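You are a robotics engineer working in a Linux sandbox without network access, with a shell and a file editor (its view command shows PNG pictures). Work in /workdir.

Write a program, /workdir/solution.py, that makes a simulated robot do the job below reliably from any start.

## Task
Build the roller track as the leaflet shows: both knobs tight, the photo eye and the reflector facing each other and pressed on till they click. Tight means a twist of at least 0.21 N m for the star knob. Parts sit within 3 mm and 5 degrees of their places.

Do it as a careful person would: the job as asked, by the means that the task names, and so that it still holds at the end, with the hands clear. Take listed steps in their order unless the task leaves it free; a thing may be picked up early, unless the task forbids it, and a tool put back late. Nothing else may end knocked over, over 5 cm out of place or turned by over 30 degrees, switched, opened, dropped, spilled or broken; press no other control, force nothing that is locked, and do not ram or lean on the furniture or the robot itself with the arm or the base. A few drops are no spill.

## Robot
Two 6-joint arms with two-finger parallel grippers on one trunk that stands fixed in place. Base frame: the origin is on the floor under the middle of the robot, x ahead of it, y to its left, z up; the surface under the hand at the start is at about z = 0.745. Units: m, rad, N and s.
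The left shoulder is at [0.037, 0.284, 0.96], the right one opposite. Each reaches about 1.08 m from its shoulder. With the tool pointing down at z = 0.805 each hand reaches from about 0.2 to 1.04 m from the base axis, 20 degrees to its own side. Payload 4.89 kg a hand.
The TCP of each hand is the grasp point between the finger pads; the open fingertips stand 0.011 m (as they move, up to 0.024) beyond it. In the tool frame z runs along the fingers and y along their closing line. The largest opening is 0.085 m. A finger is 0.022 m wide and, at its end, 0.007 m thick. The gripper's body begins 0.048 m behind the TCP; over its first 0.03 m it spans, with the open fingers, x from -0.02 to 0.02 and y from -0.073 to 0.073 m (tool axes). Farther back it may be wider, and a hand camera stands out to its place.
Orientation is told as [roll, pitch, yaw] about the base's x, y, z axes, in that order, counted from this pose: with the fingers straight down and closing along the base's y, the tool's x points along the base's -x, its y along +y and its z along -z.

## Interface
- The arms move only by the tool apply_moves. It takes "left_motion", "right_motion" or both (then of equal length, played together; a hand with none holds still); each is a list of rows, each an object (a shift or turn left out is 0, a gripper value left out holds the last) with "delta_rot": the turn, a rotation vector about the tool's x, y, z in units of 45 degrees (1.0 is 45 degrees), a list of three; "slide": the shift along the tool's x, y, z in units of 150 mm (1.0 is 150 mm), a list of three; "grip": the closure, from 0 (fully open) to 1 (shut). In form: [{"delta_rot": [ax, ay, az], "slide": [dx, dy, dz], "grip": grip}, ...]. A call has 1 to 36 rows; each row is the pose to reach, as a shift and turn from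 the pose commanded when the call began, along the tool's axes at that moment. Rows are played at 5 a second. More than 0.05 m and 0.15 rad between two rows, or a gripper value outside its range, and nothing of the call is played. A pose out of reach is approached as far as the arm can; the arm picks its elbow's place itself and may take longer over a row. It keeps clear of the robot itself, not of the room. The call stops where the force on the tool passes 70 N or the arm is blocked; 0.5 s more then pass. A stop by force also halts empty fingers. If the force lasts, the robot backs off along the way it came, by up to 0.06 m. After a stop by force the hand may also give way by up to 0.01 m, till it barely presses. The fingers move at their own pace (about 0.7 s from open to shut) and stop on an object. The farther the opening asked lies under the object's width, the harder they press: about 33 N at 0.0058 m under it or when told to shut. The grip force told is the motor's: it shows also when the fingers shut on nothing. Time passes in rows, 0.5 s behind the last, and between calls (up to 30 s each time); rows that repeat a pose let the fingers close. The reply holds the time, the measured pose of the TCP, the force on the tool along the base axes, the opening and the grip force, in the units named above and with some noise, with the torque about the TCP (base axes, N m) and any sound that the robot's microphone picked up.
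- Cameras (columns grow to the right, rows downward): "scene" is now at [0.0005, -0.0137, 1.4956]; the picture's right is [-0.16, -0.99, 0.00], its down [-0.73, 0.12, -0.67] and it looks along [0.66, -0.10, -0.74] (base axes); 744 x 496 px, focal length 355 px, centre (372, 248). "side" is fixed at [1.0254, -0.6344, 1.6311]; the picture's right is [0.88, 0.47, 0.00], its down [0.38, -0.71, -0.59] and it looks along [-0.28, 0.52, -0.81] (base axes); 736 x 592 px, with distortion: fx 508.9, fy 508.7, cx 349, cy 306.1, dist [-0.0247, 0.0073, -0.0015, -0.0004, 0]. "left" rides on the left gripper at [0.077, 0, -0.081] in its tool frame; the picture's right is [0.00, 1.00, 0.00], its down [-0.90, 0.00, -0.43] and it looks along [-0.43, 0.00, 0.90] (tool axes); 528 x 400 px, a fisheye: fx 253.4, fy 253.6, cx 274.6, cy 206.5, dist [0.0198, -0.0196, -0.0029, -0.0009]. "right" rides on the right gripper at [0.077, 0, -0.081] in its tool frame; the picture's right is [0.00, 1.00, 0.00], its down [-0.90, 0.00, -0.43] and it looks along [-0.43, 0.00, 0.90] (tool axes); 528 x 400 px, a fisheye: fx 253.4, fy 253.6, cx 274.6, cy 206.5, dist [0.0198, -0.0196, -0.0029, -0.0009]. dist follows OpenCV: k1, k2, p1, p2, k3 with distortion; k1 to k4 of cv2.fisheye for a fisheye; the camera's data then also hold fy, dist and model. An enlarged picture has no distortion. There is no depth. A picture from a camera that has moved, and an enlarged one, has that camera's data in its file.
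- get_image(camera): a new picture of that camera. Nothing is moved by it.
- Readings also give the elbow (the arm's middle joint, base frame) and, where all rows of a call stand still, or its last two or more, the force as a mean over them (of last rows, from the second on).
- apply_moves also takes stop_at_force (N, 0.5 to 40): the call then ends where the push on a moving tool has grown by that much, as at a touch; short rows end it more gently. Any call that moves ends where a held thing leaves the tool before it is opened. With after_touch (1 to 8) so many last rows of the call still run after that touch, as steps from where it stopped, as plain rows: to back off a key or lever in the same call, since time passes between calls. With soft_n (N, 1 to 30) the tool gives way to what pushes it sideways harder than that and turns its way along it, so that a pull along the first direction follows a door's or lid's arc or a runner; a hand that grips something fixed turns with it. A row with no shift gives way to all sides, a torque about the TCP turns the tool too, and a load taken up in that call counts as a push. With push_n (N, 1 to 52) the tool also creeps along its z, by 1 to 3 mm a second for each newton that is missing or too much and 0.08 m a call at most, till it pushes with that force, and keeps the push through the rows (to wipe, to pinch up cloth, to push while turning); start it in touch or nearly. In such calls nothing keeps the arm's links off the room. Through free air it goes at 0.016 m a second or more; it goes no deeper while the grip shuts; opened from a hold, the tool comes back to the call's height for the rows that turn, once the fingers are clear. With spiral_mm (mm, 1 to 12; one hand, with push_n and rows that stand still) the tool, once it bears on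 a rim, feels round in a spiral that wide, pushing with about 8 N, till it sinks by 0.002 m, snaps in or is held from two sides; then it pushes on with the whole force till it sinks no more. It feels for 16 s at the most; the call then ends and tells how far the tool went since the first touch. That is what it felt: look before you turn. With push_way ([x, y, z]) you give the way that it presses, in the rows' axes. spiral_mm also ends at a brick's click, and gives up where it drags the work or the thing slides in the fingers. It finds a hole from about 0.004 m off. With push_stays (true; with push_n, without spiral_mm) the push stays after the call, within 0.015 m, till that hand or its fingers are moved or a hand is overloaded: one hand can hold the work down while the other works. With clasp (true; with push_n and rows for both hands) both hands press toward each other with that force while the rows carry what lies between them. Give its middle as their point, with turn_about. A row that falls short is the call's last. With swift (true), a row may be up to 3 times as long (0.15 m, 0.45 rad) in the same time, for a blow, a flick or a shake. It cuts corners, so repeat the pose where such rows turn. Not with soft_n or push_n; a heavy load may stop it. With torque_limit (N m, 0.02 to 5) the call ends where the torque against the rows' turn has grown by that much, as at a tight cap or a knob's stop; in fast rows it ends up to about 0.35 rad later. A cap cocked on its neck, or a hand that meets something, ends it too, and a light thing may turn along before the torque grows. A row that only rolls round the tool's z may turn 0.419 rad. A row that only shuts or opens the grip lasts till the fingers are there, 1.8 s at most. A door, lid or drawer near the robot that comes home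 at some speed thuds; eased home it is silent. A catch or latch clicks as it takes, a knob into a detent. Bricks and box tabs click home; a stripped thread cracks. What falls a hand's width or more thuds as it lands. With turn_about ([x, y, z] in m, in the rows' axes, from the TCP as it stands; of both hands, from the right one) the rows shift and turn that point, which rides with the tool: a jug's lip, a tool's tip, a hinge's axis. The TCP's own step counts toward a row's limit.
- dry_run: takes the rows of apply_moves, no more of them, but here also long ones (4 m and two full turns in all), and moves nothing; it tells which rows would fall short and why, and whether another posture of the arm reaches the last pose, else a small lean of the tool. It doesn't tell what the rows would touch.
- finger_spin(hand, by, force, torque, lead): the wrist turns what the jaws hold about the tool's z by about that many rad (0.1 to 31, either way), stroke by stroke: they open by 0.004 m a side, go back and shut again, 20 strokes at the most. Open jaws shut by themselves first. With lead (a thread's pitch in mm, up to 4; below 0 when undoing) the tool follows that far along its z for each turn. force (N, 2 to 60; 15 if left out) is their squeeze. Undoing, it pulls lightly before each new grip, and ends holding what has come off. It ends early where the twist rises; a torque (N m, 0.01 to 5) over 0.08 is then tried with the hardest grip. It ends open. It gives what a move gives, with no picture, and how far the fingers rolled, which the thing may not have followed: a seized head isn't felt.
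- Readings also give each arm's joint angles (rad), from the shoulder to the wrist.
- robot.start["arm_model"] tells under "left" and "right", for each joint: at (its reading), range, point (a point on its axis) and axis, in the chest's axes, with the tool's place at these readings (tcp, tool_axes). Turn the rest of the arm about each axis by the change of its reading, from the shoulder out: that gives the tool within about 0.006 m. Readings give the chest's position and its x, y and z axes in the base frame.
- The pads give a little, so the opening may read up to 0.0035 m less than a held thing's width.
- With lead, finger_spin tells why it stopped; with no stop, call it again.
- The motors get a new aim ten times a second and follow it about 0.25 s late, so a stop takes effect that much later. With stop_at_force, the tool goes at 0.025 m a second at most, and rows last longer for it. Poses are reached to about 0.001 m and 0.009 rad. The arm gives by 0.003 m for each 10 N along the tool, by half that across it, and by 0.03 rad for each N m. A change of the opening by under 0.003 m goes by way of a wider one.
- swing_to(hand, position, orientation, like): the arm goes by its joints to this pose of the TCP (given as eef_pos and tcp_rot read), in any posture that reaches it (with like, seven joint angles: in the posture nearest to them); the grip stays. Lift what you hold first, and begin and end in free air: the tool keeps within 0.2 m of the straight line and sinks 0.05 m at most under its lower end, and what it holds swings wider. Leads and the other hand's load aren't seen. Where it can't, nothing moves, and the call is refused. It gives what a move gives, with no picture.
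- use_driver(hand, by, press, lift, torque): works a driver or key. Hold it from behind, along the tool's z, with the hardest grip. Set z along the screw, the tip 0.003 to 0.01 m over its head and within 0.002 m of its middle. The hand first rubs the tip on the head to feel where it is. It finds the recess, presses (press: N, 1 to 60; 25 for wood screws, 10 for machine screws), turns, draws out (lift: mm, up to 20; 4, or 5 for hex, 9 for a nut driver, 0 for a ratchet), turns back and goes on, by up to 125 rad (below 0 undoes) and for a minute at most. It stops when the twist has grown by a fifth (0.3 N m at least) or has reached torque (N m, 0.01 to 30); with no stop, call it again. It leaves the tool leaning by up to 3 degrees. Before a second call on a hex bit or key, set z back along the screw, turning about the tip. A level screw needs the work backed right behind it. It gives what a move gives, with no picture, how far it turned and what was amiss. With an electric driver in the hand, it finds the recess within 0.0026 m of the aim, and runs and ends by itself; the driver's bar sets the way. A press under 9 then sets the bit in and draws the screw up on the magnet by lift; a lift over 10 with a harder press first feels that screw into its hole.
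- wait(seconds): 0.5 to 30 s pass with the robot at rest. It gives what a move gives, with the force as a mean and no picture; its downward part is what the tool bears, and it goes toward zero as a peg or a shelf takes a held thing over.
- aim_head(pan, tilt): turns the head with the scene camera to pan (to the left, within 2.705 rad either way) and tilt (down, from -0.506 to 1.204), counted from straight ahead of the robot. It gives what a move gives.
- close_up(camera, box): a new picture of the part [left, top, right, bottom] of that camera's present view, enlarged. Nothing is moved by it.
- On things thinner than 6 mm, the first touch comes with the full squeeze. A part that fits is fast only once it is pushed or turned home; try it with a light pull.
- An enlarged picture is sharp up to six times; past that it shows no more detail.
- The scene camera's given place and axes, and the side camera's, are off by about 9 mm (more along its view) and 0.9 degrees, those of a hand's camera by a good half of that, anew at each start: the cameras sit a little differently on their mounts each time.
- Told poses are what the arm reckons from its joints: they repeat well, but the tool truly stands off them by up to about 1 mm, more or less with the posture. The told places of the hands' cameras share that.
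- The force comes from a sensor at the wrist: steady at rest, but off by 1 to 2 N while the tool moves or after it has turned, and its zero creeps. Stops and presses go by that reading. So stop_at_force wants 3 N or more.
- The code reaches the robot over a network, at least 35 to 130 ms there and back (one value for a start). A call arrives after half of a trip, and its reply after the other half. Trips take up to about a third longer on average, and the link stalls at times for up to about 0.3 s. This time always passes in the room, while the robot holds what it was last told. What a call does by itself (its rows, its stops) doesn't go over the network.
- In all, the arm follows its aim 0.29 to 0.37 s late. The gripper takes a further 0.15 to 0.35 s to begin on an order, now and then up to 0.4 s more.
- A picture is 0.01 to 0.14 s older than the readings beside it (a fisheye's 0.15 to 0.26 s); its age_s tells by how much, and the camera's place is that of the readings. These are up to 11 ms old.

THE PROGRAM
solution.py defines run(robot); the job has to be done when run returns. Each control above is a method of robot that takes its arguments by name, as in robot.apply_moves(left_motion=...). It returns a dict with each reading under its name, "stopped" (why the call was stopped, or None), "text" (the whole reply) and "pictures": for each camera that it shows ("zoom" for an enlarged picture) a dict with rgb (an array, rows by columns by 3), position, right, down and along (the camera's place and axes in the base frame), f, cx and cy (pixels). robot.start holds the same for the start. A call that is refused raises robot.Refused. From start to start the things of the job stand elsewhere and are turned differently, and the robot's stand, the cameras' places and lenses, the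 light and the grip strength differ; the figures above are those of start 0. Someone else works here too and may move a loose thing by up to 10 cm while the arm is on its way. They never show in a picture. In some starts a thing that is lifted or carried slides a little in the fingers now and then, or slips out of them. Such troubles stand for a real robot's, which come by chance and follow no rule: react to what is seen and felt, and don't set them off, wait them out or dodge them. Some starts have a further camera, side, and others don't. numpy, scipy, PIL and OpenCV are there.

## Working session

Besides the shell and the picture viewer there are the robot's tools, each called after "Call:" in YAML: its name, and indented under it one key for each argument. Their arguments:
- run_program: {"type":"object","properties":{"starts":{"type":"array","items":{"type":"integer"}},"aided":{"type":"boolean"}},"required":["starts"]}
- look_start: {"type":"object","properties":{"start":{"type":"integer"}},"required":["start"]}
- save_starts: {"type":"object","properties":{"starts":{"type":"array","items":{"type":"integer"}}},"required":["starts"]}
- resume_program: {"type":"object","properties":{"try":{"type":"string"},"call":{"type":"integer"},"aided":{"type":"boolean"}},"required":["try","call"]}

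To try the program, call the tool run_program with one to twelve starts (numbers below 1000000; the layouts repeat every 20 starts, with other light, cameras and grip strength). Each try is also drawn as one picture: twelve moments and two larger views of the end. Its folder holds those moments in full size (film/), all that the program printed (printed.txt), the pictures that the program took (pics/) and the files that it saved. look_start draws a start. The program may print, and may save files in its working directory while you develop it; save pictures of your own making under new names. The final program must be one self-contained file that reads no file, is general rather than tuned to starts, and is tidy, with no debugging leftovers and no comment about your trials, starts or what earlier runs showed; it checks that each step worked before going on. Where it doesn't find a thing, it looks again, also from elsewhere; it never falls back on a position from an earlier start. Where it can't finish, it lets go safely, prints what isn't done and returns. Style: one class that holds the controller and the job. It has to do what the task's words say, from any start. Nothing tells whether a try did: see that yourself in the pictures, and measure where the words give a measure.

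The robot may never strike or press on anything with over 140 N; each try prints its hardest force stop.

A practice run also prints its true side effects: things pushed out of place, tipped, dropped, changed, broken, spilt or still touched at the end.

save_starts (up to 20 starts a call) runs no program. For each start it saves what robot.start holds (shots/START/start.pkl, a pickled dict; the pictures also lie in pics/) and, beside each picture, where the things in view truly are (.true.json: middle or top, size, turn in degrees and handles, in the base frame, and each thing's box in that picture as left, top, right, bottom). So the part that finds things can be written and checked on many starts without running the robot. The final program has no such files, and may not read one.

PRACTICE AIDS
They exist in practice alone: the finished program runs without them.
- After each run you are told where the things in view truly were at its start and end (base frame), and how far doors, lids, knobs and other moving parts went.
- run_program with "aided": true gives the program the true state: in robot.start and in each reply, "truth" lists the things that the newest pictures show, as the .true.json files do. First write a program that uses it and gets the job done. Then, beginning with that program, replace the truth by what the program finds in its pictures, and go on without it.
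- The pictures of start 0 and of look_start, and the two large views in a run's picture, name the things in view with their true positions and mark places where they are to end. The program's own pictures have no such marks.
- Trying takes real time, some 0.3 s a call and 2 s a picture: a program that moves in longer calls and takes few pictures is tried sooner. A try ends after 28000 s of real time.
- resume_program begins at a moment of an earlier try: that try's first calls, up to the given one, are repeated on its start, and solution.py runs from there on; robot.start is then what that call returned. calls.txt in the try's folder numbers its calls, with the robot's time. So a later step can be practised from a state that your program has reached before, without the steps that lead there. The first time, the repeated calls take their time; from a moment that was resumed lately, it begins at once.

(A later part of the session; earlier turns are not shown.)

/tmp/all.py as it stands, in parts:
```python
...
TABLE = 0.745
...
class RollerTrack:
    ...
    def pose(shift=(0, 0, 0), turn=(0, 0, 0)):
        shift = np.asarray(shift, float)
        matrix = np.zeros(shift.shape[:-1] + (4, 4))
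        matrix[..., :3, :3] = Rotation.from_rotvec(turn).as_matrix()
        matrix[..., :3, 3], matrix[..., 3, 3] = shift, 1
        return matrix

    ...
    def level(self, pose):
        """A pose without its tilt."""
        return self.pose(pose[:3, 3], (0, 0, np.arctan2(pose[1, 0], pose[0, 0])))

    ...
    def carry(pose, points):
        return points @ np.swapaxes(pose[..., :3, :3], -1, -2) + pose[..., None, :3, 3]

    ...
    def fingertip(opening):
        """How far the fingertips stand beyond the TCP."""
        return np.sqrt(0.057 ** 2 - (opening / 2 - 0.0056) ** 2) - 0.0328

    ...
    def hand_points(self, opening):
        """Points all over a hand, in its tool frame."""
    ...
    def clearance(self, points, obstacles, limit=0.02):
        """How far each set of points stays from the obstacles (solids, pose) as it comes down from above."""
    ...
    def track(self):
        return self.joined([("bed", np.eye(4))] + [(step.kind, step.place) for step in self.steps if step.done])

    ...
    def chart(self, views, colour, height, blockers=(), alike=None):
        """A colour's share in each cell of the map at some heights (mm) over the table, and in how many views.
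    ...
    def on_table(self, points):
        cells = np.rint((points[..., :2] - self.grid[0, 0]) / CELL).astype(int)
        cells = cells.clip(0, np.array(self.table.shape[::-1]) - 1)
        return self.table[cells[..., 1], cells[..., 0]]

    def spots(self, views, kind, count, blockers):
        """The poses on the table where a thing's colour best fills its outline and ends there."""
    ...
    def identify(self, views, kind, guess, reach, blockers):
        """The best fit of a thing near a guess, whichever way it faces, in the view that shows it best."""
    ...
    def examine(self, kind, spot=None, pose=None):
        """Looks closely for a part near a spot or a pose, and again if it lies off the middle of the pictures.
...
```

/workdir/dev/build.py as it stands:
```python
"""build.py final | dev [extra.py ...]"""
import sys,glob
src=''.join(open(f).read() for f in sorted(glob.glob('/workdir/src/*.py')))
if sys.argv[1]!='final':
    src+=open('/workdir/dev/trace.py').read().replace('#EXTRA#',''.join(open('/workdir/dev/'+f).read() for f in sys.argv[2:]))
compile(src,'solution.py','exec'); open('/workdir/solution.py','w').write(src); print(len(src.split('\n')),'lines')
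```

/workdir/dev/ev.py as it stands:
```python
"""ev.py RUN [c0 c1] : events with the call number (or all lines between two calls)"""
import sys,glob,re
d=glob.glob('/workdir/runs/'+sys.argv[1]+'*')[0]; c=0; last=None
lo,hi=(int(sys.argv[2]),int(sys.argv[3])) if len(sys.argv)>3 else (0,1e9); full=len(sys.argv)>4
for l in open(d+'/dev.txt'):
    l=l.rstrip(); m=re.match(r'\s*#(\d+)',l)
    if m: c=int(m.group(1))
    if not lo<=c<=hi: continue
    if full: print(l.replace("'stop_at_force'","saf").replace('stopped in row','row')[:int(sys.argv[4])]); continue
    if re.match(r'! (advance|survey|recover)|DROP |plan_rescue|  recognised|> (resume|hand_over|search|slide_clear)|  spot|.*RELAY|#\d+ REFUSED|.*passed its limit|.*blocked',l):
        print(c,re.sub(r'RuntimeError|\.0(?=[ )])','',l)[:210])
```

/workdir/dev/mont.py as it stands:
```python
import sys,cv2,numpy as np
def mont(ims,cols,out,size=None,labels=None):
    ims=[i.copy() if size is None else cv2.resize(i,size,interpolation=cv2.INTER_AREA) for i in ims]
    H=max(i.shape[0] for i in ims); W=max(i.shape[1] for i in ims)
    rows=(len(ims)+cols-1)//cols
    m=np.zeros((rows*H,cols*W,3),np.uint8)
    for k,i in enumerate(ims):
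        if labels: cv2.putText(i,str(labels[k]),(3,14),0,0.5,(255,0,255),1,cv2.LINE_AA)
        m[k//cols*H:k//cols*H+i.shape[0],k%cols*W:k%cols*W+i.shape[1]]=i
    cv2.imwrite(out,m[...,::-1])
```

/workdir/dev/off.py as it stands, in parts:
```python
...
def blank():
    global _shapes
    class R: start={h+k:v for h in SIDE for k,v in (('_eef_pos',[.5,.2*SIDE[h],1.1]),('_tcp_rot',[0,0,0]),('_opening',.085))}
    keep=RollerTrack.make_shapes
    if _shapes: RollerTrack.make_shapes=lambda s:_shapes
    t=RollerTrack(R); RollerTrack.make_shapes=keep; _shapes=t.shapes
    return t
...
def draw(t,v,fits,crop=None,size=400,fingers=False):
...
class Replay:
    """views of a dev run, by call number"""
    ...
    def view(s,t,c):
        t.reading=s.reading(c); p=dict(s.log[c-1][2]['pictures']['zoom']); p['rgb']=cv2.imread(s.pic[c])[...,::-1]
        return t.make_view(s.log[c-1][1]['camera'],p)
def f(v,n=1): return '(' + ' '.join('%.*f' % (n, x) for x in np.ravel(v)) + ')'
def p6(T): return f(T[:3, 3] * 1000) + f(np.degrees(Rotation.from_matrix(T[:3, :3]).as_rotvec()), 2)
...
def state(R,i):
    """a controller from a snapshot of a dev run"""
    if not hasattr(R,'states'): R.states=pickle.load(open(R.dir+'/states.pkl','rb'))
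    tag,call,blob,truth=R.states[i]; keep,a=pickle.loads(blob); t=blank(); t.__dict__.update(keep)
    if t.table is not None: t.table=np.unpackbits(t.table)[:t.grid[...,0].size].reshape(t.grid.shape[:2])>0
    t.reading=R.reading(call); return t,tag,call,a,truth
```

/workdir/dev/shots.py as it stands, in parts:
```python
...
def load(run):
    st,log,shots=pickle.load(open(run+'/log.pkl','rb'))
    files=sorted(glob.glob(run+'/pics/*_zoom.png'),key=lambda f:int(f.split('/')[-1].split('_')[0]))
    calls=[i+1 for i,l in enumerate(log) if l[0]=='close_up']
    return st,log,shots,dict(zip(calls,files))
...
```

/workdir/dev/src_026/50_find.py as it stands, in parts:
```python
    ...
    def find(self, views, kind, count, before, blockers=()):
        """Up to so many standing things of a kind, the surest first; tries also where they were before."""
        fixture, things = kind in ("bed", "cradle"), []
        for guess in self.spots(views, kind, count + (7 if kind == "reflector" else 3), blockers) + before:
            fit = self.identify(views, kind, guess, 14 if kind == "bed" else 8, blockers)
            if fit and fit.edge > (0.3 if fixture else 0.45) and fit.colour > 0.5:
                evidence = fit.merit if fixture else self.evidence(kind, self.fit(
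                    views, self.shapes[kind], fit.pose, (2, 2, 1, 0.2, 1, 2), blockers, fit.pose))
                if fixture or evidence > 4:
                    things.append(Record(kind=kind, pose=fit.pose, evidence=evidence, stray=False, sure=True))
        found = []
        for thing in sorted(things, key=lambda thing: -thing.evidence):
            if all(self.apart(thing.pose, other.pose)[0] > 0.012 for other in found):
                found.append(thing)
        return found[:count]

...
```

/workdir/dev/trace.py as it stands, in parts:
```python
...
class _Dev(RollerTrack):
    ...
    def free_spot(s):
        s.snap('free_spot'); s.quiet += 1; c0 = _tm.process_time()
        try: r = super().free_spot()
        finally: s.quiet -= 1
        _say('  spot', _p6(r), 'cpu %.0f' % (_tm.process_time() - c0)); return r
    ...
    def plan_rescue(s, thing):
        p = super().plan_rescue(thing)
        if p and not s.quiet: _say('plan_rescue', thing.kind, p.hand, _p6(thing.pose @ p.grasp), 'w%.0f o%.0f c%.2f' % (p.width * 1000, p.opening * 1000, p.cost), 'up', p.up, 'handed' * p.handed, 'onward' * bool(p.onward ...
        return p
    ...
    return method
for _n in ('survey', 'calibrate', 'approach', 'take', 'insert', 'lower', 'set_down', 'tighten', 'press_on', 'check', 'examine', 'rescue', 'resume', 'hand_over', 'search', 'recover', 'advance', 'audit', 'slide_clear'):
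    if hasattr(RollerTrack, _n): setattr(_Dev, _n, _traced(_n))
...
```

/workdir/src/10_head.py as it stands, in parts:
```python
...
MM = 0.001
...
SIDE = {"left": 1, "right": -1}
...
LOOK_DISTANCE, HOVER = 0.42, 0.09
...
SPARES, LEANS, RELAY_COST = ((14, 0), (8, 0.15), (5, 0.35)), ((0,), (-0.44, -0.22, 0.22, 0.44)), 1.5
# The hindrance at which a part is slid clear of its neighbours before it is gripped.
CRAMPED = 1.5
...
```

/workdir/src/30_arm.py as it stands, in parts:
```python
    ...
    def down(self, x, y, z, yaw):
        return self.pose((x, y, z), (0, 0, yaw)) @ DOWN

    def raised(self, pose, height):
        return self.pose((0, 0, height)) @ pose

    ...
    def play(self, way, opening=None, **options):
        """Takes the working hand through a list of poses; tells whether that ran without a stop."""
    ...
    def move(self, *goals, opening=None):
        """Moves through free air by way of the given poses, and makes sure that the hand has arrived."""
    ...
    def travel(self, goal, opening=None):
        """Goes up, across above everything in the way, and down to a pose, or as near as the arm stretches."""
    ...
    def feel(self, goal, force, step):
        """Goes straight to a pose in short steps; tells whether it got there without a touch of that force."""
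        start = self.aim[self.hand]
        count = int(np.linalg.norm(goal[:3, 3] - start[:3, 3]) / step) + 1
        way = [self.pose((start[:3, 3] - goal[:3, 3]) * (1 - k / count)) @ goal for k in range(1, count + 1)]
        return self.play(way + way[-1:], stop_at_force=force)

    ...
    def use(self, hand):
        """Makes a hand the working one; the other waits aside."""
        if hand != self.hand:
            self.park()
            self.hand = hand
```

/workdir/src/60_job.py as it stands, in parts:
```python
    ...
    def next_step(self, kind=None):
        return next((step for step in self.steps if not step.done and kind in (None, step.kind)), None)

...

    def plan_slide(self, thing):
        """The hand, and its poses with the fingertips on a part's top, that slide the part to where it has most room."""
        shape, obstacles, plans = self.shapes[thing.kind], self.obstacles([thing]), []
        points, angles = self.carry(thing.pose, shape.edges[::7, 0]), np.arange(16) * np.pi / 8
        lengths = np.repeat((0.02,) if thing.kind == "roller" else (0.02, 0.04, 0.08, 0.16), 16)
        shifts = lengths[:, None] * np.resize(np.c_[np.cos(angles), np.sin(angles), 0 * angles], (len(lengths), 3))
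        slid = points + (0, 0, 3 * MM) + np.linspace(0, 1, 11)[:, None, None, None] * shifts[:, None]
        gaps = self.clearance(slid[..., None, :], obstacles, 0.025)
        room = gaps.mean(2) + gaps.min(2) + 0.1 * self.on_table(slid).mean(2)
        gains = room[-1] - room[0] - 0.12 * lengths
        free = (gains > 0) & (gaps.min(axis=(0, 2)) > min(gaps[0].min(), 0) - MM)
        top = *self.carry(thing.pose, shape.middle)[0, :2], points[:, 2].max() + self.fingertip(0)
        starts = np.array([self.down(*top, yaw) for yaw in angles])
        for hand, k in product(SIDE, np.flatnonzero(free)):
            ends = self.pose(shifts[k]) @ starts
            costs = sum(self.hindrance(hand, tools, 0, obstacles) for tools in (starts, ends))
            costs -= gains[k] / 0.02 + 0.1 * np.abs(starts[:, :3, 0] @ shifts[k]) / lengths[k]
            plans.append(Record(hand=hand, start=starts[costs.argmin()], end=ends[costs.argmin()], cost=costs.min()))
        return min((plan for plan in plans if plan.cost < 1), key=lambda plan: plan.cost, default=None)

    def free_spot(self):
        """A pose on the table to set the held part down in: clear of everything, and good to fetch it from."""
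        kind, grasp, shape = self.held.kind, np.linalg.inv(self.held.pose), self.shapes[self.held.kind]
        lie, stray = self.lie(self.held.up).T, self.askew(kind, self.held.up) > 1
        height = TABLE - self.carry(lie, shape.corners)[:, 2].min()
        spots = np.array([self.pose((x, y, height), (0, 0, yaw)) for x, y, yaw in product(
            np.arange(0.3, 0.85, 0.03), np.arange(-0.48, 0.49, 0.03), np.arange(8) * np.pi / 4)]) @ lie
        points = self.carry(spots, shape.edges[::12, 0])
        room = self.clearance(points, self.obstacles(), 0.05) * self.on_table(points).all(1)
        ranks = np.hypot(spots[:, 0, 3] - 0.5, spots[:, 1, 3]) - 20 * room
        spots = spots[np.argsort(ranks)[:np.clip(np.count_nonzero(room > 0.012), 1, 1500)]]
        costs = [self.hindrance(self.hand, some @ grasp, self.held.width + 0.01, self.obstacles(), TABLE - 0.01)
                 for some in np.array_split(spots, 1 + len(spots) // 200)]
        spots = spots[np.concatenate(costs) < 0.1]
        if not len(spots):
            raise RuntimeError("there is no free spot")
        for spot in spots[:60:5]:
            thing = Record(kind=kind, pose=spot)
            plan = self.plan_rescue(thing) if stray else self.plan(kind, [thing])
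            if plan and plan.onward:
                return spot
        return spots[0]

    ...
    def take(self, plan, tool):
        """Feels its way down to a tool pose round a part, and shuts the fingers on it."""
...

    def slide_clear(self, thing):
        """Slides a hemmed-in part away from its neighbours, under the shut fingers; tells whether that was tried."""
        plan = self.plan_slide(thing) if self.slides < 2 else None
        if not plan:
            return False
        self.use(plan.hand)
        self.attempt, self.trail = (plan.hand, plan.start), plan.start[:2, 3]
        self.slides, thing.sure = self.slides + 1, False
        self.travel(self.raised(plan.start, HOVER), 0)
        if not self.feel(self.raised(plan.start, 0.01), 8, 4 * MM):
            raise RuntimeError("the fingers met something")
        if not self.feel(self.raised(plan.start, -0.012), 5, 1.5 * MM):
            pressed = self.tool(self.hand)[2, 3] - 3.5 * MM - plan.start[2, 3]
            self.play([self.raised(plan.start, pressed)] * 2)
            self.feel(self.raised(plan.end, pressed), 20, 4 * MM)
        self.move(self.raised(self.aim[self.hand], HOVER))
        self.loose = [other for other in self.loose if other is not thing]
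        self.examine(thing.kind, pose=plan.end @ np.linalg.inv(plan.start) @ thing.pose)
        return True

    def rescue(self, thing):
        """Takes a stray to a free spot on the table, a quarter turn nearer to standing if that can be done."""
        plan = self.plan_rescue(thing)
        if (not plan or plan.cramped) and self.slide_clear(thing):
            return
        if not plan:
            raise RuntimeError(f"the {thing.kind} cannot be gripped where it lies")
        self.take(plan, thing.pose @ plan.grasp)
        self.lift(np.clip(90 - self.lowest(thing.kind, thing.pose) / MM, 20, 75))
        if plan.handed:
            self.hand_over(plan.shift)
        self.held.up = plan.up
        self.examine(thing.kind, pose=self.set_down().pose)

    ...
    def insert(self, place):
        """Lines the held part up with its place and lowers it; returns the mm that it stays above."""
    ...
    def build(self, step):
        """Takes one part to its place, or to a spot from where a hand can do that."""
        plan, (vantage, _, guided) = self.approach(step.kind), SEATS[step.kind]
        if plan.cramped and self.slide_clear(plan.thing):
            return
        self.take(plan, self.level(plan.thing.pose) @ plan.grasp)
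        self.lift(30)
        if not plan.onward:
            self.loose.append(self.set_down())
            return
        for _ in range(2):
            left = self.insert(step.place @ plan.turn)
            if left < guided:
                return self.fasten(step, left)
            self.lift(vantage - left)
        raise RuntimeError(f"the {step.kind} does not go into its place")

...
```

```bash
cd /workdir; python3 - <<'E'
p='src/60_job.py'; s=open(p).read()
old=s[s.index('    def plan_slide(self'):s.index('    def free_spot(self')]
new='''    def plan_slide(self, plan, tool):
        """A hand, and its two poses on a part's top, that slide the part to where the fingers have room for it."""
        thing, shape, plans = plan.thing, self.shapes[plan.thing.kind], []
        points, obstacles = self.carry(thing.pose, shape.edges[::7, 0]), self.obstacles([thing])
        yaws = np.arctan2(tool[1, 1], tool[0, 1]) + np.arange(16) * np.pi / 8
        shifts = np.array([(length * np.cos(yaw), length * np.sin(yaw), 0)
                           for length, yaw in product((0.01, 0.02, 0.03, 0.05, 0.08, 0.12, 0.16), yaws)])
        slid = points + (0, 0, 3 * MM) + np.linspace(0, 1, 11)[:, None, None, None] * shifts[:, None]
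        gaps = self.clearance(slid, obstacles)
        free = (gaps.min(0) > gaps[0].clip(max=0) - 3 * MM) & (gaps[-1] > 0) & self.on_table(slid[-1]).all(1)
        gripping = self.hindrance(plan.hand, self.pose(shifts) @ tool, plan.width + 0.012, obstacles)
        top = *self.carry(thing.pose, shape.middle)[0, :2], points[:, 2].max() + self.fingertip(0)
        starts = np.array([self.down(*top, yaw) for yaw in yaws[::2]])
        for hand, k in product(SIDE, np.flatnonzero(free & (gripping < 0.8))):
            # A roller rolls, so it stays under the fingertips only for a short way across its axis.
            across = abs(shifts[k] @ tool[:3, 1]) * (thing.kind == "roller")
            ends = self.pose(shifts[k] / max(1, across / 0.02)) @ starts
            hindrance = np.maximum(*(self.hindrance(hand, tools, 0, obstacles) for tools in (starts, ends)))
            costs = np.where(hindrance < 1, hindrance, np.inf) + 0.2 * np.abs(starts[:, :3, 1] @ tool[:3, 1])
            plans.append(Record(hand=hand, start=starts[costs.argmin()], end=ends[costs.argmin()], cost=costs.min()
                                + gripping[k] + 4 * np.linalg.norm(shifts[k]) + 0.1 * (hand != self.hand)))
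        return min((plan for plan in plans if np.isfinite(plan.cost)), key=lambda plan: plan.cost, default=None)

'''
s=s.replace(old,new)
old=s[s.index('    def slide_clear(self'):s.index('        self.take(plan, thing.pose @ plan.grasp)')]
new='''    def slide(self, thing, plan):
        """Slides a part along what it lies on, with the shut fingers pressed on its top, and looks where it is."""
        self.use(plan.hand)
        self.attempt, self.trail, thing.sure = (plan.hand, plan.start), plan.start[:2, 3], False
        self.travel(self.raised(plan.start, HOVER), 0)
        if not self.feel(self.raised(plan.start, 0.01), 8, 4 * MM):
            raise RuntimeError("the fingers met something")
        if not self.feel(self.raised(plan.start, -0.012), 5, 1.5 * MM):
            pressed = self.tool(self.hand)[2, 3] - 3.5 * MM - plan.start[2, 3]
            self.play([self.raised(plan.start, pressed)] * 2)
            self.feel(self.raised(plan.end, pressed), 20, 4 * MM)
        self.move(self.raised(self.aim[self.hand], HOVER))
        self.loose = [other for other in self.loose if other is not thing]
        self.examine(thing.kind, pose=plan.end @ np.linalg.inv(plan.start) @ thing.pose)

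    def make_room(self, plan, tool):
        """Slides a hemmed-in part clear, or else takes a part out of the fingers' way; tells whether it did."""
        if not plan.cramped or self.clearings > 3:
            return False
        self.clearings += 1
        slide = self.plan_slide(plan, tool)
        if slide:
            self.slide(plan.thing, slide)
            return True
        fingers = self.carry(tool, self.hand_points(plan.width + 0.012))
        for other in [other for other in self.loose if other is not plan.thing and other.kind != "cradle"]:
            if self.clearance(fingers, [(self.shapes[other.kind].solids, other.pose)]) < 5 * MM:
                removal = self.plan_rescue(other)
                if removal and not removal.cramped:
                    self.rescue(other)
                    return True
        return False

    def rescue(self, thing):
        """Takes a part to a free spot on the table; a stray a quarter turn nearer to standing if that can be done."""
        plan = self.plan_rescue(thing)
        if not plan:
            raise RuntimeError(f"the {thing.kind} cannot be gripped where it lies")
        if self.make_room(plan, thing.pose @ plan.grasp):
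            return
'''
s=s.replace(old,new)
s=s.replace('''        if plan.cramped and self.slide_clear(plan.thing):
            return
        self.take(plan, self.level(plan.thing.pose) @ plan.grasp)
''','''        tool = self.level(plan.thing.pose) @ plan.grasp
        if self.make_room(plan, tool):
            return
        self.take(plan, tool)
''')
s=s.replace('self.slides','self.clearings')
open(p,'w').write(s)
p='src/30_arm.py'; s=open(p).read(); s=s.replace('self.slides','self.clearings'); open(p,'w').write(s)
p='src/10_head.py'; s=open(p).read(); s=s.replace('# The hindrance at which a part is slid clear of its neighbours before it is gripped.','# The hindrance at which room is made round a part before it is gripped.'); open(p,'w').write(s)
E
sed -i "s/'audit', 'slide_clear')/'audit', 'slide')/" dev/trace.py; sed -i "s/slide_clear/slide/" dev/ev.py
cat > /tmp/r5.py <<'E'
import sys; sys.path.insert(0,'/workdir/dev')
from off import *
for d in sorted(sum([glob.glob('/workdir/runs/'+p+'*') for p in sys.argv[1:]],[])):
    if not os.path.exists(d+'/states.pkl'): continue
    R=Replay(os.path.basename(d)); R.states=pickle.load(open(R.dir+'/states.pkl','rb')); seen=[]
    for i,st in enumerate(R.states):
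        if st[0]!='advance': continue
        t,tag,call,a,truth=state(R,i); step=t.next_step(); t.failures=[]
        strays=[x for x in t.loose if x.stray]
        if strays: th=strays[0]; p=t.plan_rescue(th)
        else: p=t.plan(step.kind,[x for x in t.loose if x.kind==step.kind])
        if not p or not p.cramped: continue
        th=p.thing
        if any(np.linalg.norm(th.pose[:3,3]-o)<0.004 for o in seen): continue
        seen.append(th.pose[:3,3]); out=[]
        t.slide=lambda th,q: out.append(('slide',q.hand,f((q.end-q.start)[:2,3]*1000,0),'y.y %.1f'%abs(q.start[:3,1]@tool[:3,1]),'%.2f'%q.cost))
        t.rescue=lambda o: out.append(('remove',o.kind))
        tool=(th.pose if strays else t.level(th.pose))@p.grasp
        c0=time.process_time(); t.make_room(p,tool)
        print(os.path.basename(d),i,call,th.kind,'stray' if strays else 'standing',f(th.pose[:3,3]*1000,0),'yaw %.0f'%np.degrees(np.arctan2(tool[1,0],tool[0,0])),'%.2f'%p.cost,'->',out,'cpu %.1f'%(time.process_time()-c0),flush=True)
E
(OMP_NUM_THREADS=1 timeout 400 python3 /tmp/r5.py 029_start131 029_start133 029_start134 025_start99 > /tmp/o1.txt 2>&1 &  OMP_NUM_THREADS=1 timeout 400 python3 /tmp/r5.py 029_start135 029_start137 029_start139 027_start121 026_start106 > /tmp/o2.txt 2>&1; wait); cat /tmp/o1.txt /tmp/o2.txt | cut -c1-200
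```

```text
025_start99 53 378 eye stray (567 140 792) yaw 78 7.52 -> [('slide', 'left', '(29 41)', 'y.y 0.0', '0.78')] cpu 2.0
029_start131 24 215 roller standing (574 -476 756) yaw -3 8.40 -> [('slide', 'right', '(-1 -20)', 'y.y 0.0', '0.29')] cpu 1.2
029_start131 26 234 roller standing (575 -486 756) yaw -3 4.60 -> [('slide', 'right', '(-1 -20)', 'y.y 0.0', '0.11')] cpu 1.2
029_start131 48 416 rail standing (460 -125 745) yaw 90 8.09 -> [] cpu 1.0
029_start131 50 439 rail standing (439 -125 745) yaw 91 6.19 -> [('slide', 'left', '(-18 -47)', 'y.y 0.0', '0.40')] cpu 0.7
029_start133 7 93 frame standing (780 27 745) yaw 89 6.42 -> [('remove', 'stop')] cpu 1.8
029_start133 18 219 frame standing (788 43 745) yaw 89 9.48 -> [('remove', 'stop')] cpu 1.6
029_start134 13 102 roller standing (599 350 761) yaw -90 19.85 -> [] cpu 0.6
029_start134 29 247 roller standing (636 60 757) yaw -95 6.61 -> [('slide', 'left', '(16 -50)', 'y.y 0.0', '0.59')] cpu 1.7
029_start134 31 276 roller standing (641 78 756) yaw -95 6.44 -> [('slide', 'left', '(-13 -159)', 'y.y 0.0', '0.68')] cpu 1.8
029_start134 33 299 roller standing (640 58 756) yaw -95 5.85 -> [('slide', 'left', '(16 -50)', 'y.y 0.0', '0.51')] cpu 1.8
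029_start134 36 337 roller standing (558 -213 756) yaw -179 9.04 -> [('slide', 'right', '(-120 -2)', 'y.y 0.0', '0.77')] cpu 0.4
026_start106 48 375 knob stray (566 206 780) yaw -59 1.31 -> [('slide', 'left', '(5 19)', 'y.y 1.0', '0.71')] cpu 2.7
027_start121 11 136 frame stray (661 -258 754) yaw 180 1.88 -> [('slide', 'right', '(0 20)', 'y.y 0.0', '0.14')] cpu 1.2
027_start121 24 253 frame stray (661 -268 754) yaw -176 3.63 -> [('slide', 'right', '(-2 30)', 'y.y 0.0', '0.22')] cpu 1.1
027_start121 35 344 frame stray (664 -238 754) yaw 177 3.64 -> [('slide', 'right', '(2 30)', 'y.y 0.0', '0.16')] cpu 0.8
029_start135 27 229 roller standing (586 22 757) yaw -87 9.27 -> [('remove', 'stop')] cpu 2.4
029_start135 29 247 roller standing (599 9 756) yaw -86 4.56 -> [('slide', 'right', '(17 49)', 'y.y 0.0', '0.35')] cpu 1.3
029_start137 29 217 stop standing (373 -191 745) yaw -177 3.93 -> [] cpu 0.7
029_start139 33 302 roller standing (439 -362 756) yaw -135 8.52 -> [('slide', 'right', '(-14 14)', 'y.y 0.0', '0.30')] cpu 1.0
029_start139 35 324 roller standing (431 -355 757) yaw -134 4.37 -> [('slide', 'right', '(-14 14)', 'y.y 0.0', '0.11')] cpu 1.4
```

```bash
cd /workdir; python3 dev/ev.py 029_start134 101 112 170 | grep -v "^    fit" | head -30; cat > /tmp/r7.py <<'E'
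import sys; sys.path.insert(0,'/workdir/dev')
from off import *
for run,i in (('029_start131',48),('029_start137',29),('029_start135',27),('029_start134',13)):
    R=Replay(run); t,tag,call,a,truth=state(R,i); step=t.next_step()
    plan=t.plan(step.kind,[x for x in t.loose if x.kind==step.kind]); thing=plan.thing; tool=t.level(thing.pose)@plan.grasp
    shape=t.shapes[thing.kind]; print(run,plan.hand,p6(thing.pose),p6(plan.grasp),plan.cost,[ (x.kind,f(x.pose[:2,3]*1000,0)) for x in t.loose if np.linalg.norm(x.pose[:2,3]-thing.pose[:2,3])<.2], len(t.clutter))
    points, obstacles = t.carry(thing.pose, shape.edges[::7, 0]), t.obstacles([thing])
    yaws = np.arctan2(tool[1, 1], tool[0, 1]) + np.arange(16) * np.pi / 8
    shifts = np.array([(length * np.cos(yaw), length * np.sin(yaw), 0) for length in (0.01, 0.02, 0.03, 0.05, 0.08, 0.12, 0.16) for yaw in yaws])
    slid = points + (0, 0, 3 * MM) + np.linspace(0, 1, 11)[:, None, None, None] * shifts[:, None]
    gaps = t.clearance(slid, obstacles)
    free = (gaps.min(0) > gaps[0].clip(max=0) - 3 * MM) & (gaps[-1] > 0) & t.on_table(slid[-1]).all(1)
    g = t.hindrance(plan.hand, t.pose(shifts) @ tool, plan.width + 0.012, obstacles)
    print(np.degrees(yaws).round()); print(np.where(free,g,-1).reshape(7,16).round(1))
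    top = *t.carry(thing.pose, shape.middle)[0, :2], points[:, 2].max() + t.fingertip(0)
    starts = np.array([t.down(*top, yaw) for yaw in yaws[::2]])
    for h in SIDE: print(h,t.hindrance(h,starts,0,obstacles))
E
OMP_NUM_THREADS=1 python3 /tmp/r7.py
```

```text
  #101 l   (538.7 177.1 129.6) F(-0.7 -0.6 -1.0) T(0.07 -0.10 0.00) o31.4 g0
> check roller -1.1462334631894278 t=305
> audit  t=305
> advance roller t=305
> approach roller t=305
plan roller left (599.1 349.6 761.5)(0.24 -0.24 90.17) (-42.2 0.0 23.3)(0.00 154.79 0.00) o38 c19.85 RELAY
  #103 l   (599.4 273.9 112.2) F(-1.9 2.6 1.7) T(-0.35 -0.41 -0.07) o38.4 g0
> slide_clear roller t=319
> take   t=319
  #105 l   (599.3 310.2 130.1) F(-1.8 2.1 1.6) T(-0.31 -0.39 -0.07) o38.4 g0
  #106 l  {saf: 8} (598.7 310.0 40.1) F(-0.7 0.5 0.7) T(-0.10 -0.08 -0.04) o38.4 g0
  #107 l   (598.7 310.0 40.1) F(-0.5 0.3 0.7) T(-0.07 -0.06 -0.01) o23.7 g40
  #108 l  {saf: 10} (599.1 310.2 69.9) F(0.5 -0.4 -1.1) T(0.05 0.06 0.00) o23.7 g40
> set_down t=331
  spot (390.0 -30.0 757.1)(-0.00 -0.00 -90.00) cpu 3
  #109 l   (408.6 24.9 144.9) F(5.8 -4.4 -3.2) T(0.32 1.02 -0.41) o23.7 g41
  #110 l   (391.2 12.2 81.2) F(6.0 -4.6 -2.5) T(0.30 1.07 -0.48) o0.0 g31 heard: thud | row 11 (left hand): the held thing left the tool; the commanded pose is now the me
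! set_down RuntimeError('it slipped out of the fingers')
! advance RuntimeError('it slipped out of the fingers')
> recover t=346
  #111 l   (391.3 12.2 81.2) F(5.9 -4.2 -2.8) T(0.22 1.06 -0.47) o8.0 g0
  #112 l   (391.4 42.3 144.3) F(5.5 -4.9 -3.2) T(0.29 1.00 -0.47) o8.0 g0
> survey t=350
029_start131 right (459.7 -125.2 745.0)(0.00 0.00 89.86) (42.0 -0.0 32.1)(180.00 -0.00 0.00) 8.085610604758674 [('knob', '(388 -79)'), ('rail', '(460 -125)')] 14
[ -0.  22.  45.  67.  90. 112. 135. 157. 180. 202. 225. 247. 270. 292. 315. 337.]
[[-1.  -1.  -1.  -1.  10.8  8.   7.4  8.1  8.9  8.2  7.3  8.1 10.8 -1.  -1.  -1. ]
 [-1.  -1.  -1.  -1.  10.8  6.8  7.8  6.4  8.   6.5  7.9  6.8 10.8 -1.  -1.  -1. ]
 [-1.  -1.  -1.  -1.  10.8  8.1  9.   2.4  0.9  2.3  8.8  8.1 10.8 -1.  -1.  -1. ]
 [-1.  -1.  -1.  -1.  10.8  7.   0.8  8.5 -1.   2.9  0.8  7.3 10.9 -1.  -1.  -1. ]
 [-1.  -1.  -1.  -1.  10.8  0.8 -1.  -1.  -1.  -1.  -1.   0.9 10.9 -1.  -1.  -1. ]
 [-1.  -1.  -1.  -1.  10.8  0.1 -1.  -1.  -1.  -1.  -1.   0.  10.7 -1.  -1.  -1. ]
 [-1.  -1.  -1.  -1.   0.8 -1.  -1.  -1.  -1.  -1.  -1.   0.   3.5 -1.  -1.  -1. ]]
left [1.01 7.3  7.86  inf 1.01 7.3  7.86 7.37]
right [1.01 7.3  7.86 7.37 1.01 7.3  7.86 7.37]
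029_start137 right (373.4 -190.7 745.0)(0.00 0.00 3.37) (21.2 0.0 55.9)(-0.00 -167.39 -0.00) 3.9272237533340237 [('stop', '(373 -191)')] 14
[ 93. 116. 138. 161. 183. 206. 228. 251. 273. 296. 318. 341. 363. 386. 408. 431.]
[[-1.  -1.  -1.  -1.   7.   4.  -1.  -1.  -1.  -1.  -1.   2.   5.6 -1.  -1.  -1. ]
 [-1.  -1.  -1.  -1.   7.3 -1.  -1.  -1.  -1.  -1.  -1.  -1.   5.7 -1.  -1.  -1. ]
 [-1.  -1.  -1.  -1.   7.3 -1.  -1.  -1.  -1.  -1.  -1.  -1.   5.4 -1.  -1.  -1. ]
 [-1.  -1.  -1.  -1.   8.7 -1.  -1.  -1.  -1.  -1.  -1.  -1.   4.1 -1.  -1.  -1. ]
 [-1.  -1.  -1.  -1.  -1.  -1.  -1.  -1.  -1.  -1.  -1.  -1.   3.3 -1.  -1.  -1. ]
 [-1.  -1.  -1.  -1.  -1.  -1.  -1.  -1.  -1.  -1.  -1.  -1.   1.7 -1.  -1.  -1. ]
 [-1.  -1.  -1.  -1.  -1.  -1.  -1.  -1.  -1.  -1.  -1.  -1.   1.7 -1.  -1.  -1. ]]
left [0.02  inf 0.04 0.05 0.02 0.05 0.04 0.05]
right [0.02 0.05  inf 0.05 0.02 0.05 0.04 0.05]
029_start135 right (586.1 22.4 757.1)(0.00 0.00 93.02) (0.0 0.0 20.8)(0.00 180.00 0.00) 9.271173841988755 [('stop', '(676 7)'), ('knob', '(685 74)'), ('knob', '(635 -66)'), ('roller', '(586 22)')] 15
[-177. -154. -132. -109.  -87.  -64.  -42.  -19.    3.   26.   48.   71.   93.  116.  138.  161.]
[[-1.  -1.  -1.  -1.   9.   8.8  5.5  5.5  5.3  5.5  5.5  8.6  9.  -1.  -1.  -1. ]
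 [-1.  -1.  -1.  -1.   9.   5.5  4.8  4.9  4.9  4.7  4.8  5.5  9.  -1.  -1.  -1. ]
 [-1.  -1.  -1.  -1.   9.   4.8  5.3 -1.  -1.   2.2  4.   4.8  9.  -1.  -1.  -1. ]
 [-1.  -1.  -1.  -1.   9.   4.  -1.  -1.  -1.  -1.  -1.   4.   9.  -1.  -1.  -1. ]
 [-1.  -1.  -1.  -1.   9.  -1.  -1.  -1.  -1.  -1.  -1.   1.9  9.  -1.  -1.  -1. ]
 [-1.  -1.  -1.  -1.  -1.  -1.  -1.  -1.  -1.  -1.  -1.  -1.  -1.  -1.  -1.  -1. ]
 [-1.  -1.  -1.  -1.  -1.  -1.  -1.  -1.  -1.  -1.  -1.  -1.  -1.  -1.  -1.  -1. ]]
left [0.13 0.13 0.12 0.13 0.13 0.13 0.12 0.13]
right [0.13 0.13 0.12 0.13 0.13 0.13 0.12 0.13]
029_start134 left (599.1 349.6 761.5)(0.24 -0.24 90.17) (-42.2 0.0 23.3)(0.00 154.79 0.00) 19.849557199814843 [('roller', '(651 350)'), ('roller', '(599 350)'), ('roller', '(548 349)')] 14
[-180. -157. -135. -112.  -90.  -67.  -45.  -22.    0.   23.   45.   68.   90.  113.  135.  158.]
[[-1.  -1.  -1.  -1.  -1.  -1.  -1.  -1.  -1.  -1.  -1.  -1.  -1.  -1.  -1.  -1. ]
 [-1.  -1.  -1.  -1.  -1.  -1.  -1.  -1.  -1.  -1.  -1.  -1.  -1.  -1.  -1.  -1. ]
 [-1.  -1.  -1.  -1.  -1.  -1.  -1.  -1.  -1.  -1.  -1.  -1.  -1.  -1.  -1.  -1. ]
 [-1.  -1.  -1.  -1.  -1.  -1.  -1.  -1.  -1.  -1.  -1.  -1.  -1.  -1.  -1.  -1. ]
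 [-1.  -1.  -1.  -1.  -1.  -1.  -1.  -1.  -1.  -1.  -1.  -1.  -1.  -1.  -1.  -1. ]
 [-1.  -1.  -1.  -1.  -1.  -1.  -1.  -1.  -1.  -1.  -1.  -1.   0.1 -1.  -1.  -1. ]
 [-1.  -1.  -1.  -1.  -1.  -1.  -1.  -1.  -1.  -1.  -1.  -1.   0.  -1.  -1.  -1. ]]
left [ inf 7.23 6.44 7.23 7.23 7.23 6.44 7.23]
right [inf inf inf inf inf inf inf inf]
```

```bash
cd /workdir; grep -L "^<    cradle" runs/02[05679]*/dev.txt; for d in runs/02[05679]*; do a=$(grep -c "^< bed" $d/dev.txt); b=$(grep -c "^<    cradle" $d/dev.txt); [ $a != $b ] && echo $d $a $b; done; cat > /tmp/r8.py <<'E'
import sys; sys.path.insert(0,'/workdir/dev')
from off import *
for run,i in (('029_start137',29),('029_start134',13),('029_start131',48)):
    R=Replay(run); t,tag,call,a,truth=state(R,i)
    print(run,[(x.kind,f(x.pose[:2,3]*1000,0)) for x in t.loose])
    for sol,pose in t.clutter:
        c=sol[0].corners*1000
        if c[:,1].min()<500: print('  clutter',f(c.min(0),0),f(c.max(0),0))
R=Replay('029_start134'); t,tag,call,a,truth=state(R,2); print(tag,call)
t0=blank(); views=[R.view(t0,c) for c,l in enumerate(R.log[:call],1) if l[0]=='close_up'][:8]
built=[(t.track().solids,t.bed)]
for g in t.spots(views,'cradle',4,built):
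    fit=t.identify(views,'cradle',g,8,built)
    print(p6(g), fit and (p6(fit.pose),'e%.2f c%.2f m%.2f n%d'%(fit.edge,fit.colour,fit.merit,fit.count)))
g=t.pose((0.599,0.351,TABLE),(0,0,np.pi/2)); fit=t.identify(views,'cradle',g,8,built); print('true',p6(fit.pose),'e%.2f c%.2f m%.2f n%d'%(fit.edge,fit.colour,fit.merit,fit.count))
sh=t.chart(views,'grey',8,built)[0]
v=fit.sights[0].view
a=cv2.resize((sh.T[::-1,::-1]*255).clip(0,255).astype(np.uint8)[:, :520],(528,528)); 
im=np.hstack([np.dstack([a]*3),draw(t,v,[fit],size=528),np.dstack([cv2.resize((v.colours['grey'].astype(np.float32)*255).astype(np.uint8),None,fx=1,fy=1)]*3)[:528,:528] if v.colours['grey'].shape[0]>=528 else np.dstack([np.pad((v.colours['grey'].astype(np.float32)*255).astype(np.uint8),((0,528-v.colours['grey'].shape[0]),(0,0)))]*3)])
cv2.imwrite('/tmp/m.png',im[...,::-1])
E
OMP_NUM_THREADS=1 python3 /tmp/r8.py
```

```text
runs/020_start90/dev.txt
runs/029_start134 11 10
029_start137 [('cradle', '(586 158)'), ('rail', '(599 -365)'), ('rail', '(508 -545)'), ('knob', '(628 -156)'), ('knob', '(709 -182)'), ('eye', '(729 39)'), ('reflector', '(723 -89)'), ('stop', '(373 -191)')]
  clutter (542 390 0) (594 440 35)
  clutter (638 480 0) (680 526 35)
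  clutter (552 480 0) (594 526 35)
  clutter (790 -306 0) (846 -286 35)
  clutter (350 -226 0) (392 -204 35)
  clutter (628 394 0) (652 426 35)
  clutter (472 478 0) (498 492 35)
  clutter (474 390 0) (496 402 35)
  clutter (476 430 0) (490 442 35)
029_start134 [('roller', '(651 350)'), ('roller', '(599 350)'), ('roller', '(548 349)'), ('stop', '(736 133)'), ('rail', '(602 -190)'), ('rail', '(596 -235)'), ('knob', '(702 -8)'), ('knob', '(681 76)'), ('eye', '(834 377)'), ('reflector', '(399 99)')]
  clutter (654 296 0) (726 406 35)
  clutter (474 294 0) (544 406 35)
  clutter (548 296 0) (596 406 35)
  clutter (600 296 0) (650 408 35)
029_start131 [('cradle', '(598 200)'), ('knob', '(667 57)'), ('knob', '(388 -79)'), ('eye', '(731 32)'), ('reflector', '(666 -142)'), ('rail', '(460 -125)')]
  clutter (636 478 0) (678 522 35)
  clutter (550 478 0) (592 522 35)
  clutter (542 388 0) (592 440 35)
  clutter (626 388 0) (654 418 35)
  clutter (460 404 0) (474 426 35)
  clutter (496 402 0) (510 420 35)
  clutter (656 426 0) (672 440 35)
  clutter (662 404 0) (674 418 35)
insert 45
(598.0 350.0 745.0)(0.00 0.00 89.84) ('(599.3 349.9 745.0)(-0.00 -0.01 90.14)', 'e0.50 c0.50 m0.94 n735')
(532.0 792.0 745.0)(0.00 0.00 139.34) ('(528.2 799.8 745.0)(-0.00 0.00 141.57)', 'e0.06 c0.46 m0.21 n512')
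true (599.3 349.9 745.0)(-0.00 -0.01 90.14) e0.50 c0.50 m0.94 n735
```

```bash
cd /workdir; python3 - <<'E'
p='src/60_job.py'; s=open(p).read()
s=s.replace("np.flatnonzero(free & (gripping < 0.8))","np.flatnonzero(free & (gripping < 2.5))")
s=s.replace('''            hindrance = np.maximum(*(self.hindrance(hand, tools, 0, obstacles) for tools in (starts, ends)))
            costs = np.where(hindrance < 1, hindrance, np.inf) + 0.2 * np.abs(starts[:, :3, 1] @ tool[:3, 1])
            plans.append(Record(hand=hand, start=starts[costs.argmin()], end=ends[costs.argmin()], cost=costs.min()
                                + gripping[k] + 4 * np.linalg.norm(shifts[k]) + 0.1 * (hand != self.hand)))
        return min((plan for plan in plans if np.isfinite(plan.cost)), key=lambda plan: plan.cost, default=None)
''','''            costs = np.maximum(*(self.hindrance(hand, tools, 0, obstacles) for tools in (starts, ends)))
            costs += 0.2 * np.abs(starts[:, :3, 1] @ tool[:3, 1]) + 0.1 * (hand != self.hand)
            plans.append(Record(hand=hand, start=starts[costs.argmin()], end=ends[costs.argmin()],
                                cost=costs.min() + gripping[k] + 4 * np.linalg.norm(shifts[k])))
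        return min((plan for plan in plans if plan.cost < 2.5), key=lambda plan: plan.cost, default=None)
''')
open(p,'w').write(s)
p='src/50_find.py'; s=open(p).read()
s=s.replace('''        fixture, things = kind in ("bed", "cradle"), []
''','''        fixture, things = kind in ("bed", "cradle"), []
        edge, colour = {"bed": (0.3, 0.5), "cradle": (0.3, 0.25)}.get(kind, (0.45, 0.5))
''')
s=s.replace("if fit and fit.edge > (0.3 if fixture else 0.45) and fit.colour > 0.5:","if fit and fit.edge > edge and fit.colour > colour:")
open(p,'w').write(s)
E
cat > /tmp/r9.py <<'E'
import sys; sys.path.insert(0,'/workdir/dev')
from off import *
for d in sorted(sum([glob.glob('/workdir/runs/'+p+'*') for p in sys.argv[1:]],[])):
    R=Replay(os.path.basename(d)); R.states=pickle.load(open(R.dir+'/states.pkl','rb'))
    i=[k for k,s in enumerate(R.states) if s[0]=='advance'][0]; t,tag,call,a,truth=state(R,i)
    t0=blank(); views=[R.view(t0,c) for c in [c for c,l in enumerate(R.log[:call],1) if l[0]=='close_up'][:8]]
    built=[(t.track().solids,t.bed)]; out=[]
    for g in t.spots(views,'cradle',4,built):
        fit=t.identify(views,'cradle',g,8,built)
        if fit: out.append(f(fit.pose[:2,3]*1000,0)+'e%.2f c%.2f m%.2f'%(fit.edge,fit.colour,fit.merit))
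    low=[]
    for th in t.loose:
        if th.kind!='cradle':
            fit=t.identify(views,th.kind,th.pose,8,built)
            if fit and (fit.edge<0.52 or fit.colour<0.62): low.append('%s e%.2f c%.2f'%(th.kind,fit.edge,fit.colour))
    print(os.path.basename(d),out,'| low',low,flush=True)
E
(OMP_NUM_THREADS=1 timeout 280 python3 /tmp/r5.py 029_start131 029_start133 029_start134_ 029_start135 029_start137 > /tmp/o1.txt 2>&1 &  OMP_NUM_THREADS=1 timeout 280 python3 /tmp/r9.py 029 027 026 > /tmp/o2.txt 2>&1; wait); cat /tmp/o1.txt /tmp/o2.txt | cut -c1-220
```

```text
029_start131 24 215 roller standing (574 -476 756) yaw -3 8.40 -> [('slide', 'right', '(-1 -20)', 'y.y 0.0', '0.29')] cpu 1.1
029_start131 26 234 roller standing (575 -486 756) yaw -3 4.60 -> [('slide', 'right', '(-1 -20)', 'y.y 0.0', '0.11')] cpu 1.3
029_start131 48 416 rail standing (460 -125 745) yaw 90 8.09 -> [('slide', 'right', '(-46 -111)', 'y.y 0.0', '1.52')] cpu 1.4
029_start131 50 439 rail standing (439 -125 745) yaw 91 6.19 -> [('slide', 'left', '(-18 -47)', 'y.y 0.0', '0.40')] cpu 0.8
029_start133 7 93 frame standing (780 27 745) yaw 89 6.42 -> [('remove', 'stop')] cpu 1.7
029_start133 18 219 frame standing (788 43 745) yaw 89 9.48 -> [('slide', 'left', '(-1 -80)', 'y.y 0.0', '2.27')] cpu 0.5
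029_start135 27 229 roller standing (586 22 757) yaw -87 9.27 -> [('slide', 'right', '(17 49)', 'y.y 0.0', '2.35')] cpu 1.8
029_start135 29 247 roller standing (599 9 756) yaw -86 4.56 -> [('slide', 'right', '(17 49)', 'y.y 0.0', '0.35')] cpu 1.5
029_start137 29 217 stop standing (373 -191 745) yaw -177 3.93 -> [('slide', 'right', '(9 -3)', 'y.y 0.0', '2.03')] cpu 0.9
026_start100 ['(734 184)e0.54 c0.64 m1.12', '(690 735)e0.19 c0.52 m0.39', '(1057 181)e0.16 c0.69 m0.41', '(1134 -338)e0.06 c0.47 m0.15'] | low []
026_start101 ['(687 257)e0.53 c1.00 m1.14', '(651 797)e0.24 c0.56 m0.45', '(1082 561)e0.17 c0.85 m0.40', '(281 687)e0.02 c0.45 m0.10'] | low []
026_start103 ['(534 289)e0.49 c0.80 m1.04', '(550 798)e0.27 c0.74 m0.51', '(576 -234)e0.22 c0.51 m0.33'] | low ['roller e0.50 c0.97']
026_start106 ['(587 308)e0.54 c0.68 m1.06', '(536 752)e0.18 c0.57 m0.38', '(573 -173)e0.21 c0.57 m0.35'] | low []
026_start109 ['(635 207)e0.58 c0.71 m1.12', '(229 -617)e0.03 c0.79 m0.19', '(587 719)e0.17 c0.75 m0.40', '(233 -325)e0.05 c0.59 m0.16'] | low []
026_start110 ['(586 208)e0.58 c0.64 m1.13', '(540 740)e0.24 c0.60 m0.43', '(569 -273)e0.30 c0.64 m0.52', '(942 -247)e0.07 c0.64 m0.22'] | low []
026_start118 ['(686 208)e0.61 c0.96 m1.27', '(643 726)e0.17 c0.67 m0.40', '(282 680)e0.03 c0.47 m0.13'] | low ['roller e0.51 c0.84']
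027_start102 ['(586 308)e0.62 c0.91 m1.25', '(536 761)e0.19 c0.60 m0.41', '(886 282)e0.09 c0.54 m0.23'] | low []
027_start104 ['(690 197)e0.56 c0.86 m1.17', '(644 729)e0.18 c0.58 m0.39', '(734 -274)e0.19 c0.57 m0.33', '(1087 580)e0.15 c1.00 m0.46'] | low []
027_start105 ['(686 308)e0.61 c1.00 m1.25', '(644 749)e0.19 c0.56 m0.39', '(282 675)e0.02 c0.47 m0.12'] | low []
027_start107 ['(636 258)e0.58 c0.71 m1.13', '(605 792)e0.28 c0.56 m0.47', '(233 598)e0.02 c0.56 m0.13', '(230 -559)e0.03 c0.78 m0.19'] | low []
027_start108 ['(586 209)e0.63 c0.71 m1.23', '(538 724)e0.19 c0.66 m0.42', '(630 -269)e0.21 c0.75 m0.41'] | low []
027_start121 ['(686 258)e0.50 c1.00 m1.04', '(653 791)e0.23 c0.58 m0.44', '(1088 602)e0.22 c0.95 m0.50', '(283 688)e0.02 c0.47 m0.11'] | low ['roller e0.52 c0.98']
027_start126 ['(587 307)e0.52 c0.84 m1.00', '(546 752)e0.19 c0.47 m0.32', '(573 -179)e0.16 c0.68 m0.29', '(887 283)e0.10 c0.62 m0.24'] | low []
029_start131 ['(599 201)e0.59 c0.84 m1.18', '(574 566)e0.11 c0.76 m0.32', '(265 -671)e0.07 c0.54 m0.17', '(560 -306)e0.23 c0.69 m0.40'] | low []
029_start133 ['(736 308)e0.58 c0.85 m1.19', '(694 749)e0.18 c0.48 m0.40', '(1136 4)e0.14 c0.94 m0.46', '(1118 -529)e0.06 c0.65 m0.22'] | low []
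029_start134 ['(599 350)e0.50 c0.50 m0.94', '(528 800)e0.06 c0.46 m0.21'] | low ['roller e0.51 c0.99']
029_start135 ['(570 238)e0.62 c0.60 m1.18', '(538 724)e0.20 c0.77 m0.45', '(628 670)e0.20 c0.43 m0.37'] | low []
029_start137 ['(586 158)e0.61 c1.00 m1.25', '(576 554)e0.15 c0.66 m0.35'] | low []
029_start139 ['(585 258)e0.55 c0.69 m1.04', '(549 798)e0.29 c0.78 m0.52', '(588 -219)e0.16 c0.63 m0.32', '(466 720)e0.16 c0.36 m0.28'] | low ['roller e0.47 c0.95']
```

```bash
cd /workdir && python3 dev/build.py final && wc -l solution.py && awk 'length>120' solution.py | head && grep -n "truth\|open(\|pickle\|dev\b\|DEV\|x_hug" solution.py | head -20; python3 -m pyflakes solution.py 2>&1 | head
```

```text
1487 lines
1486 solution.py
python3.13: No module named pyflakes
```

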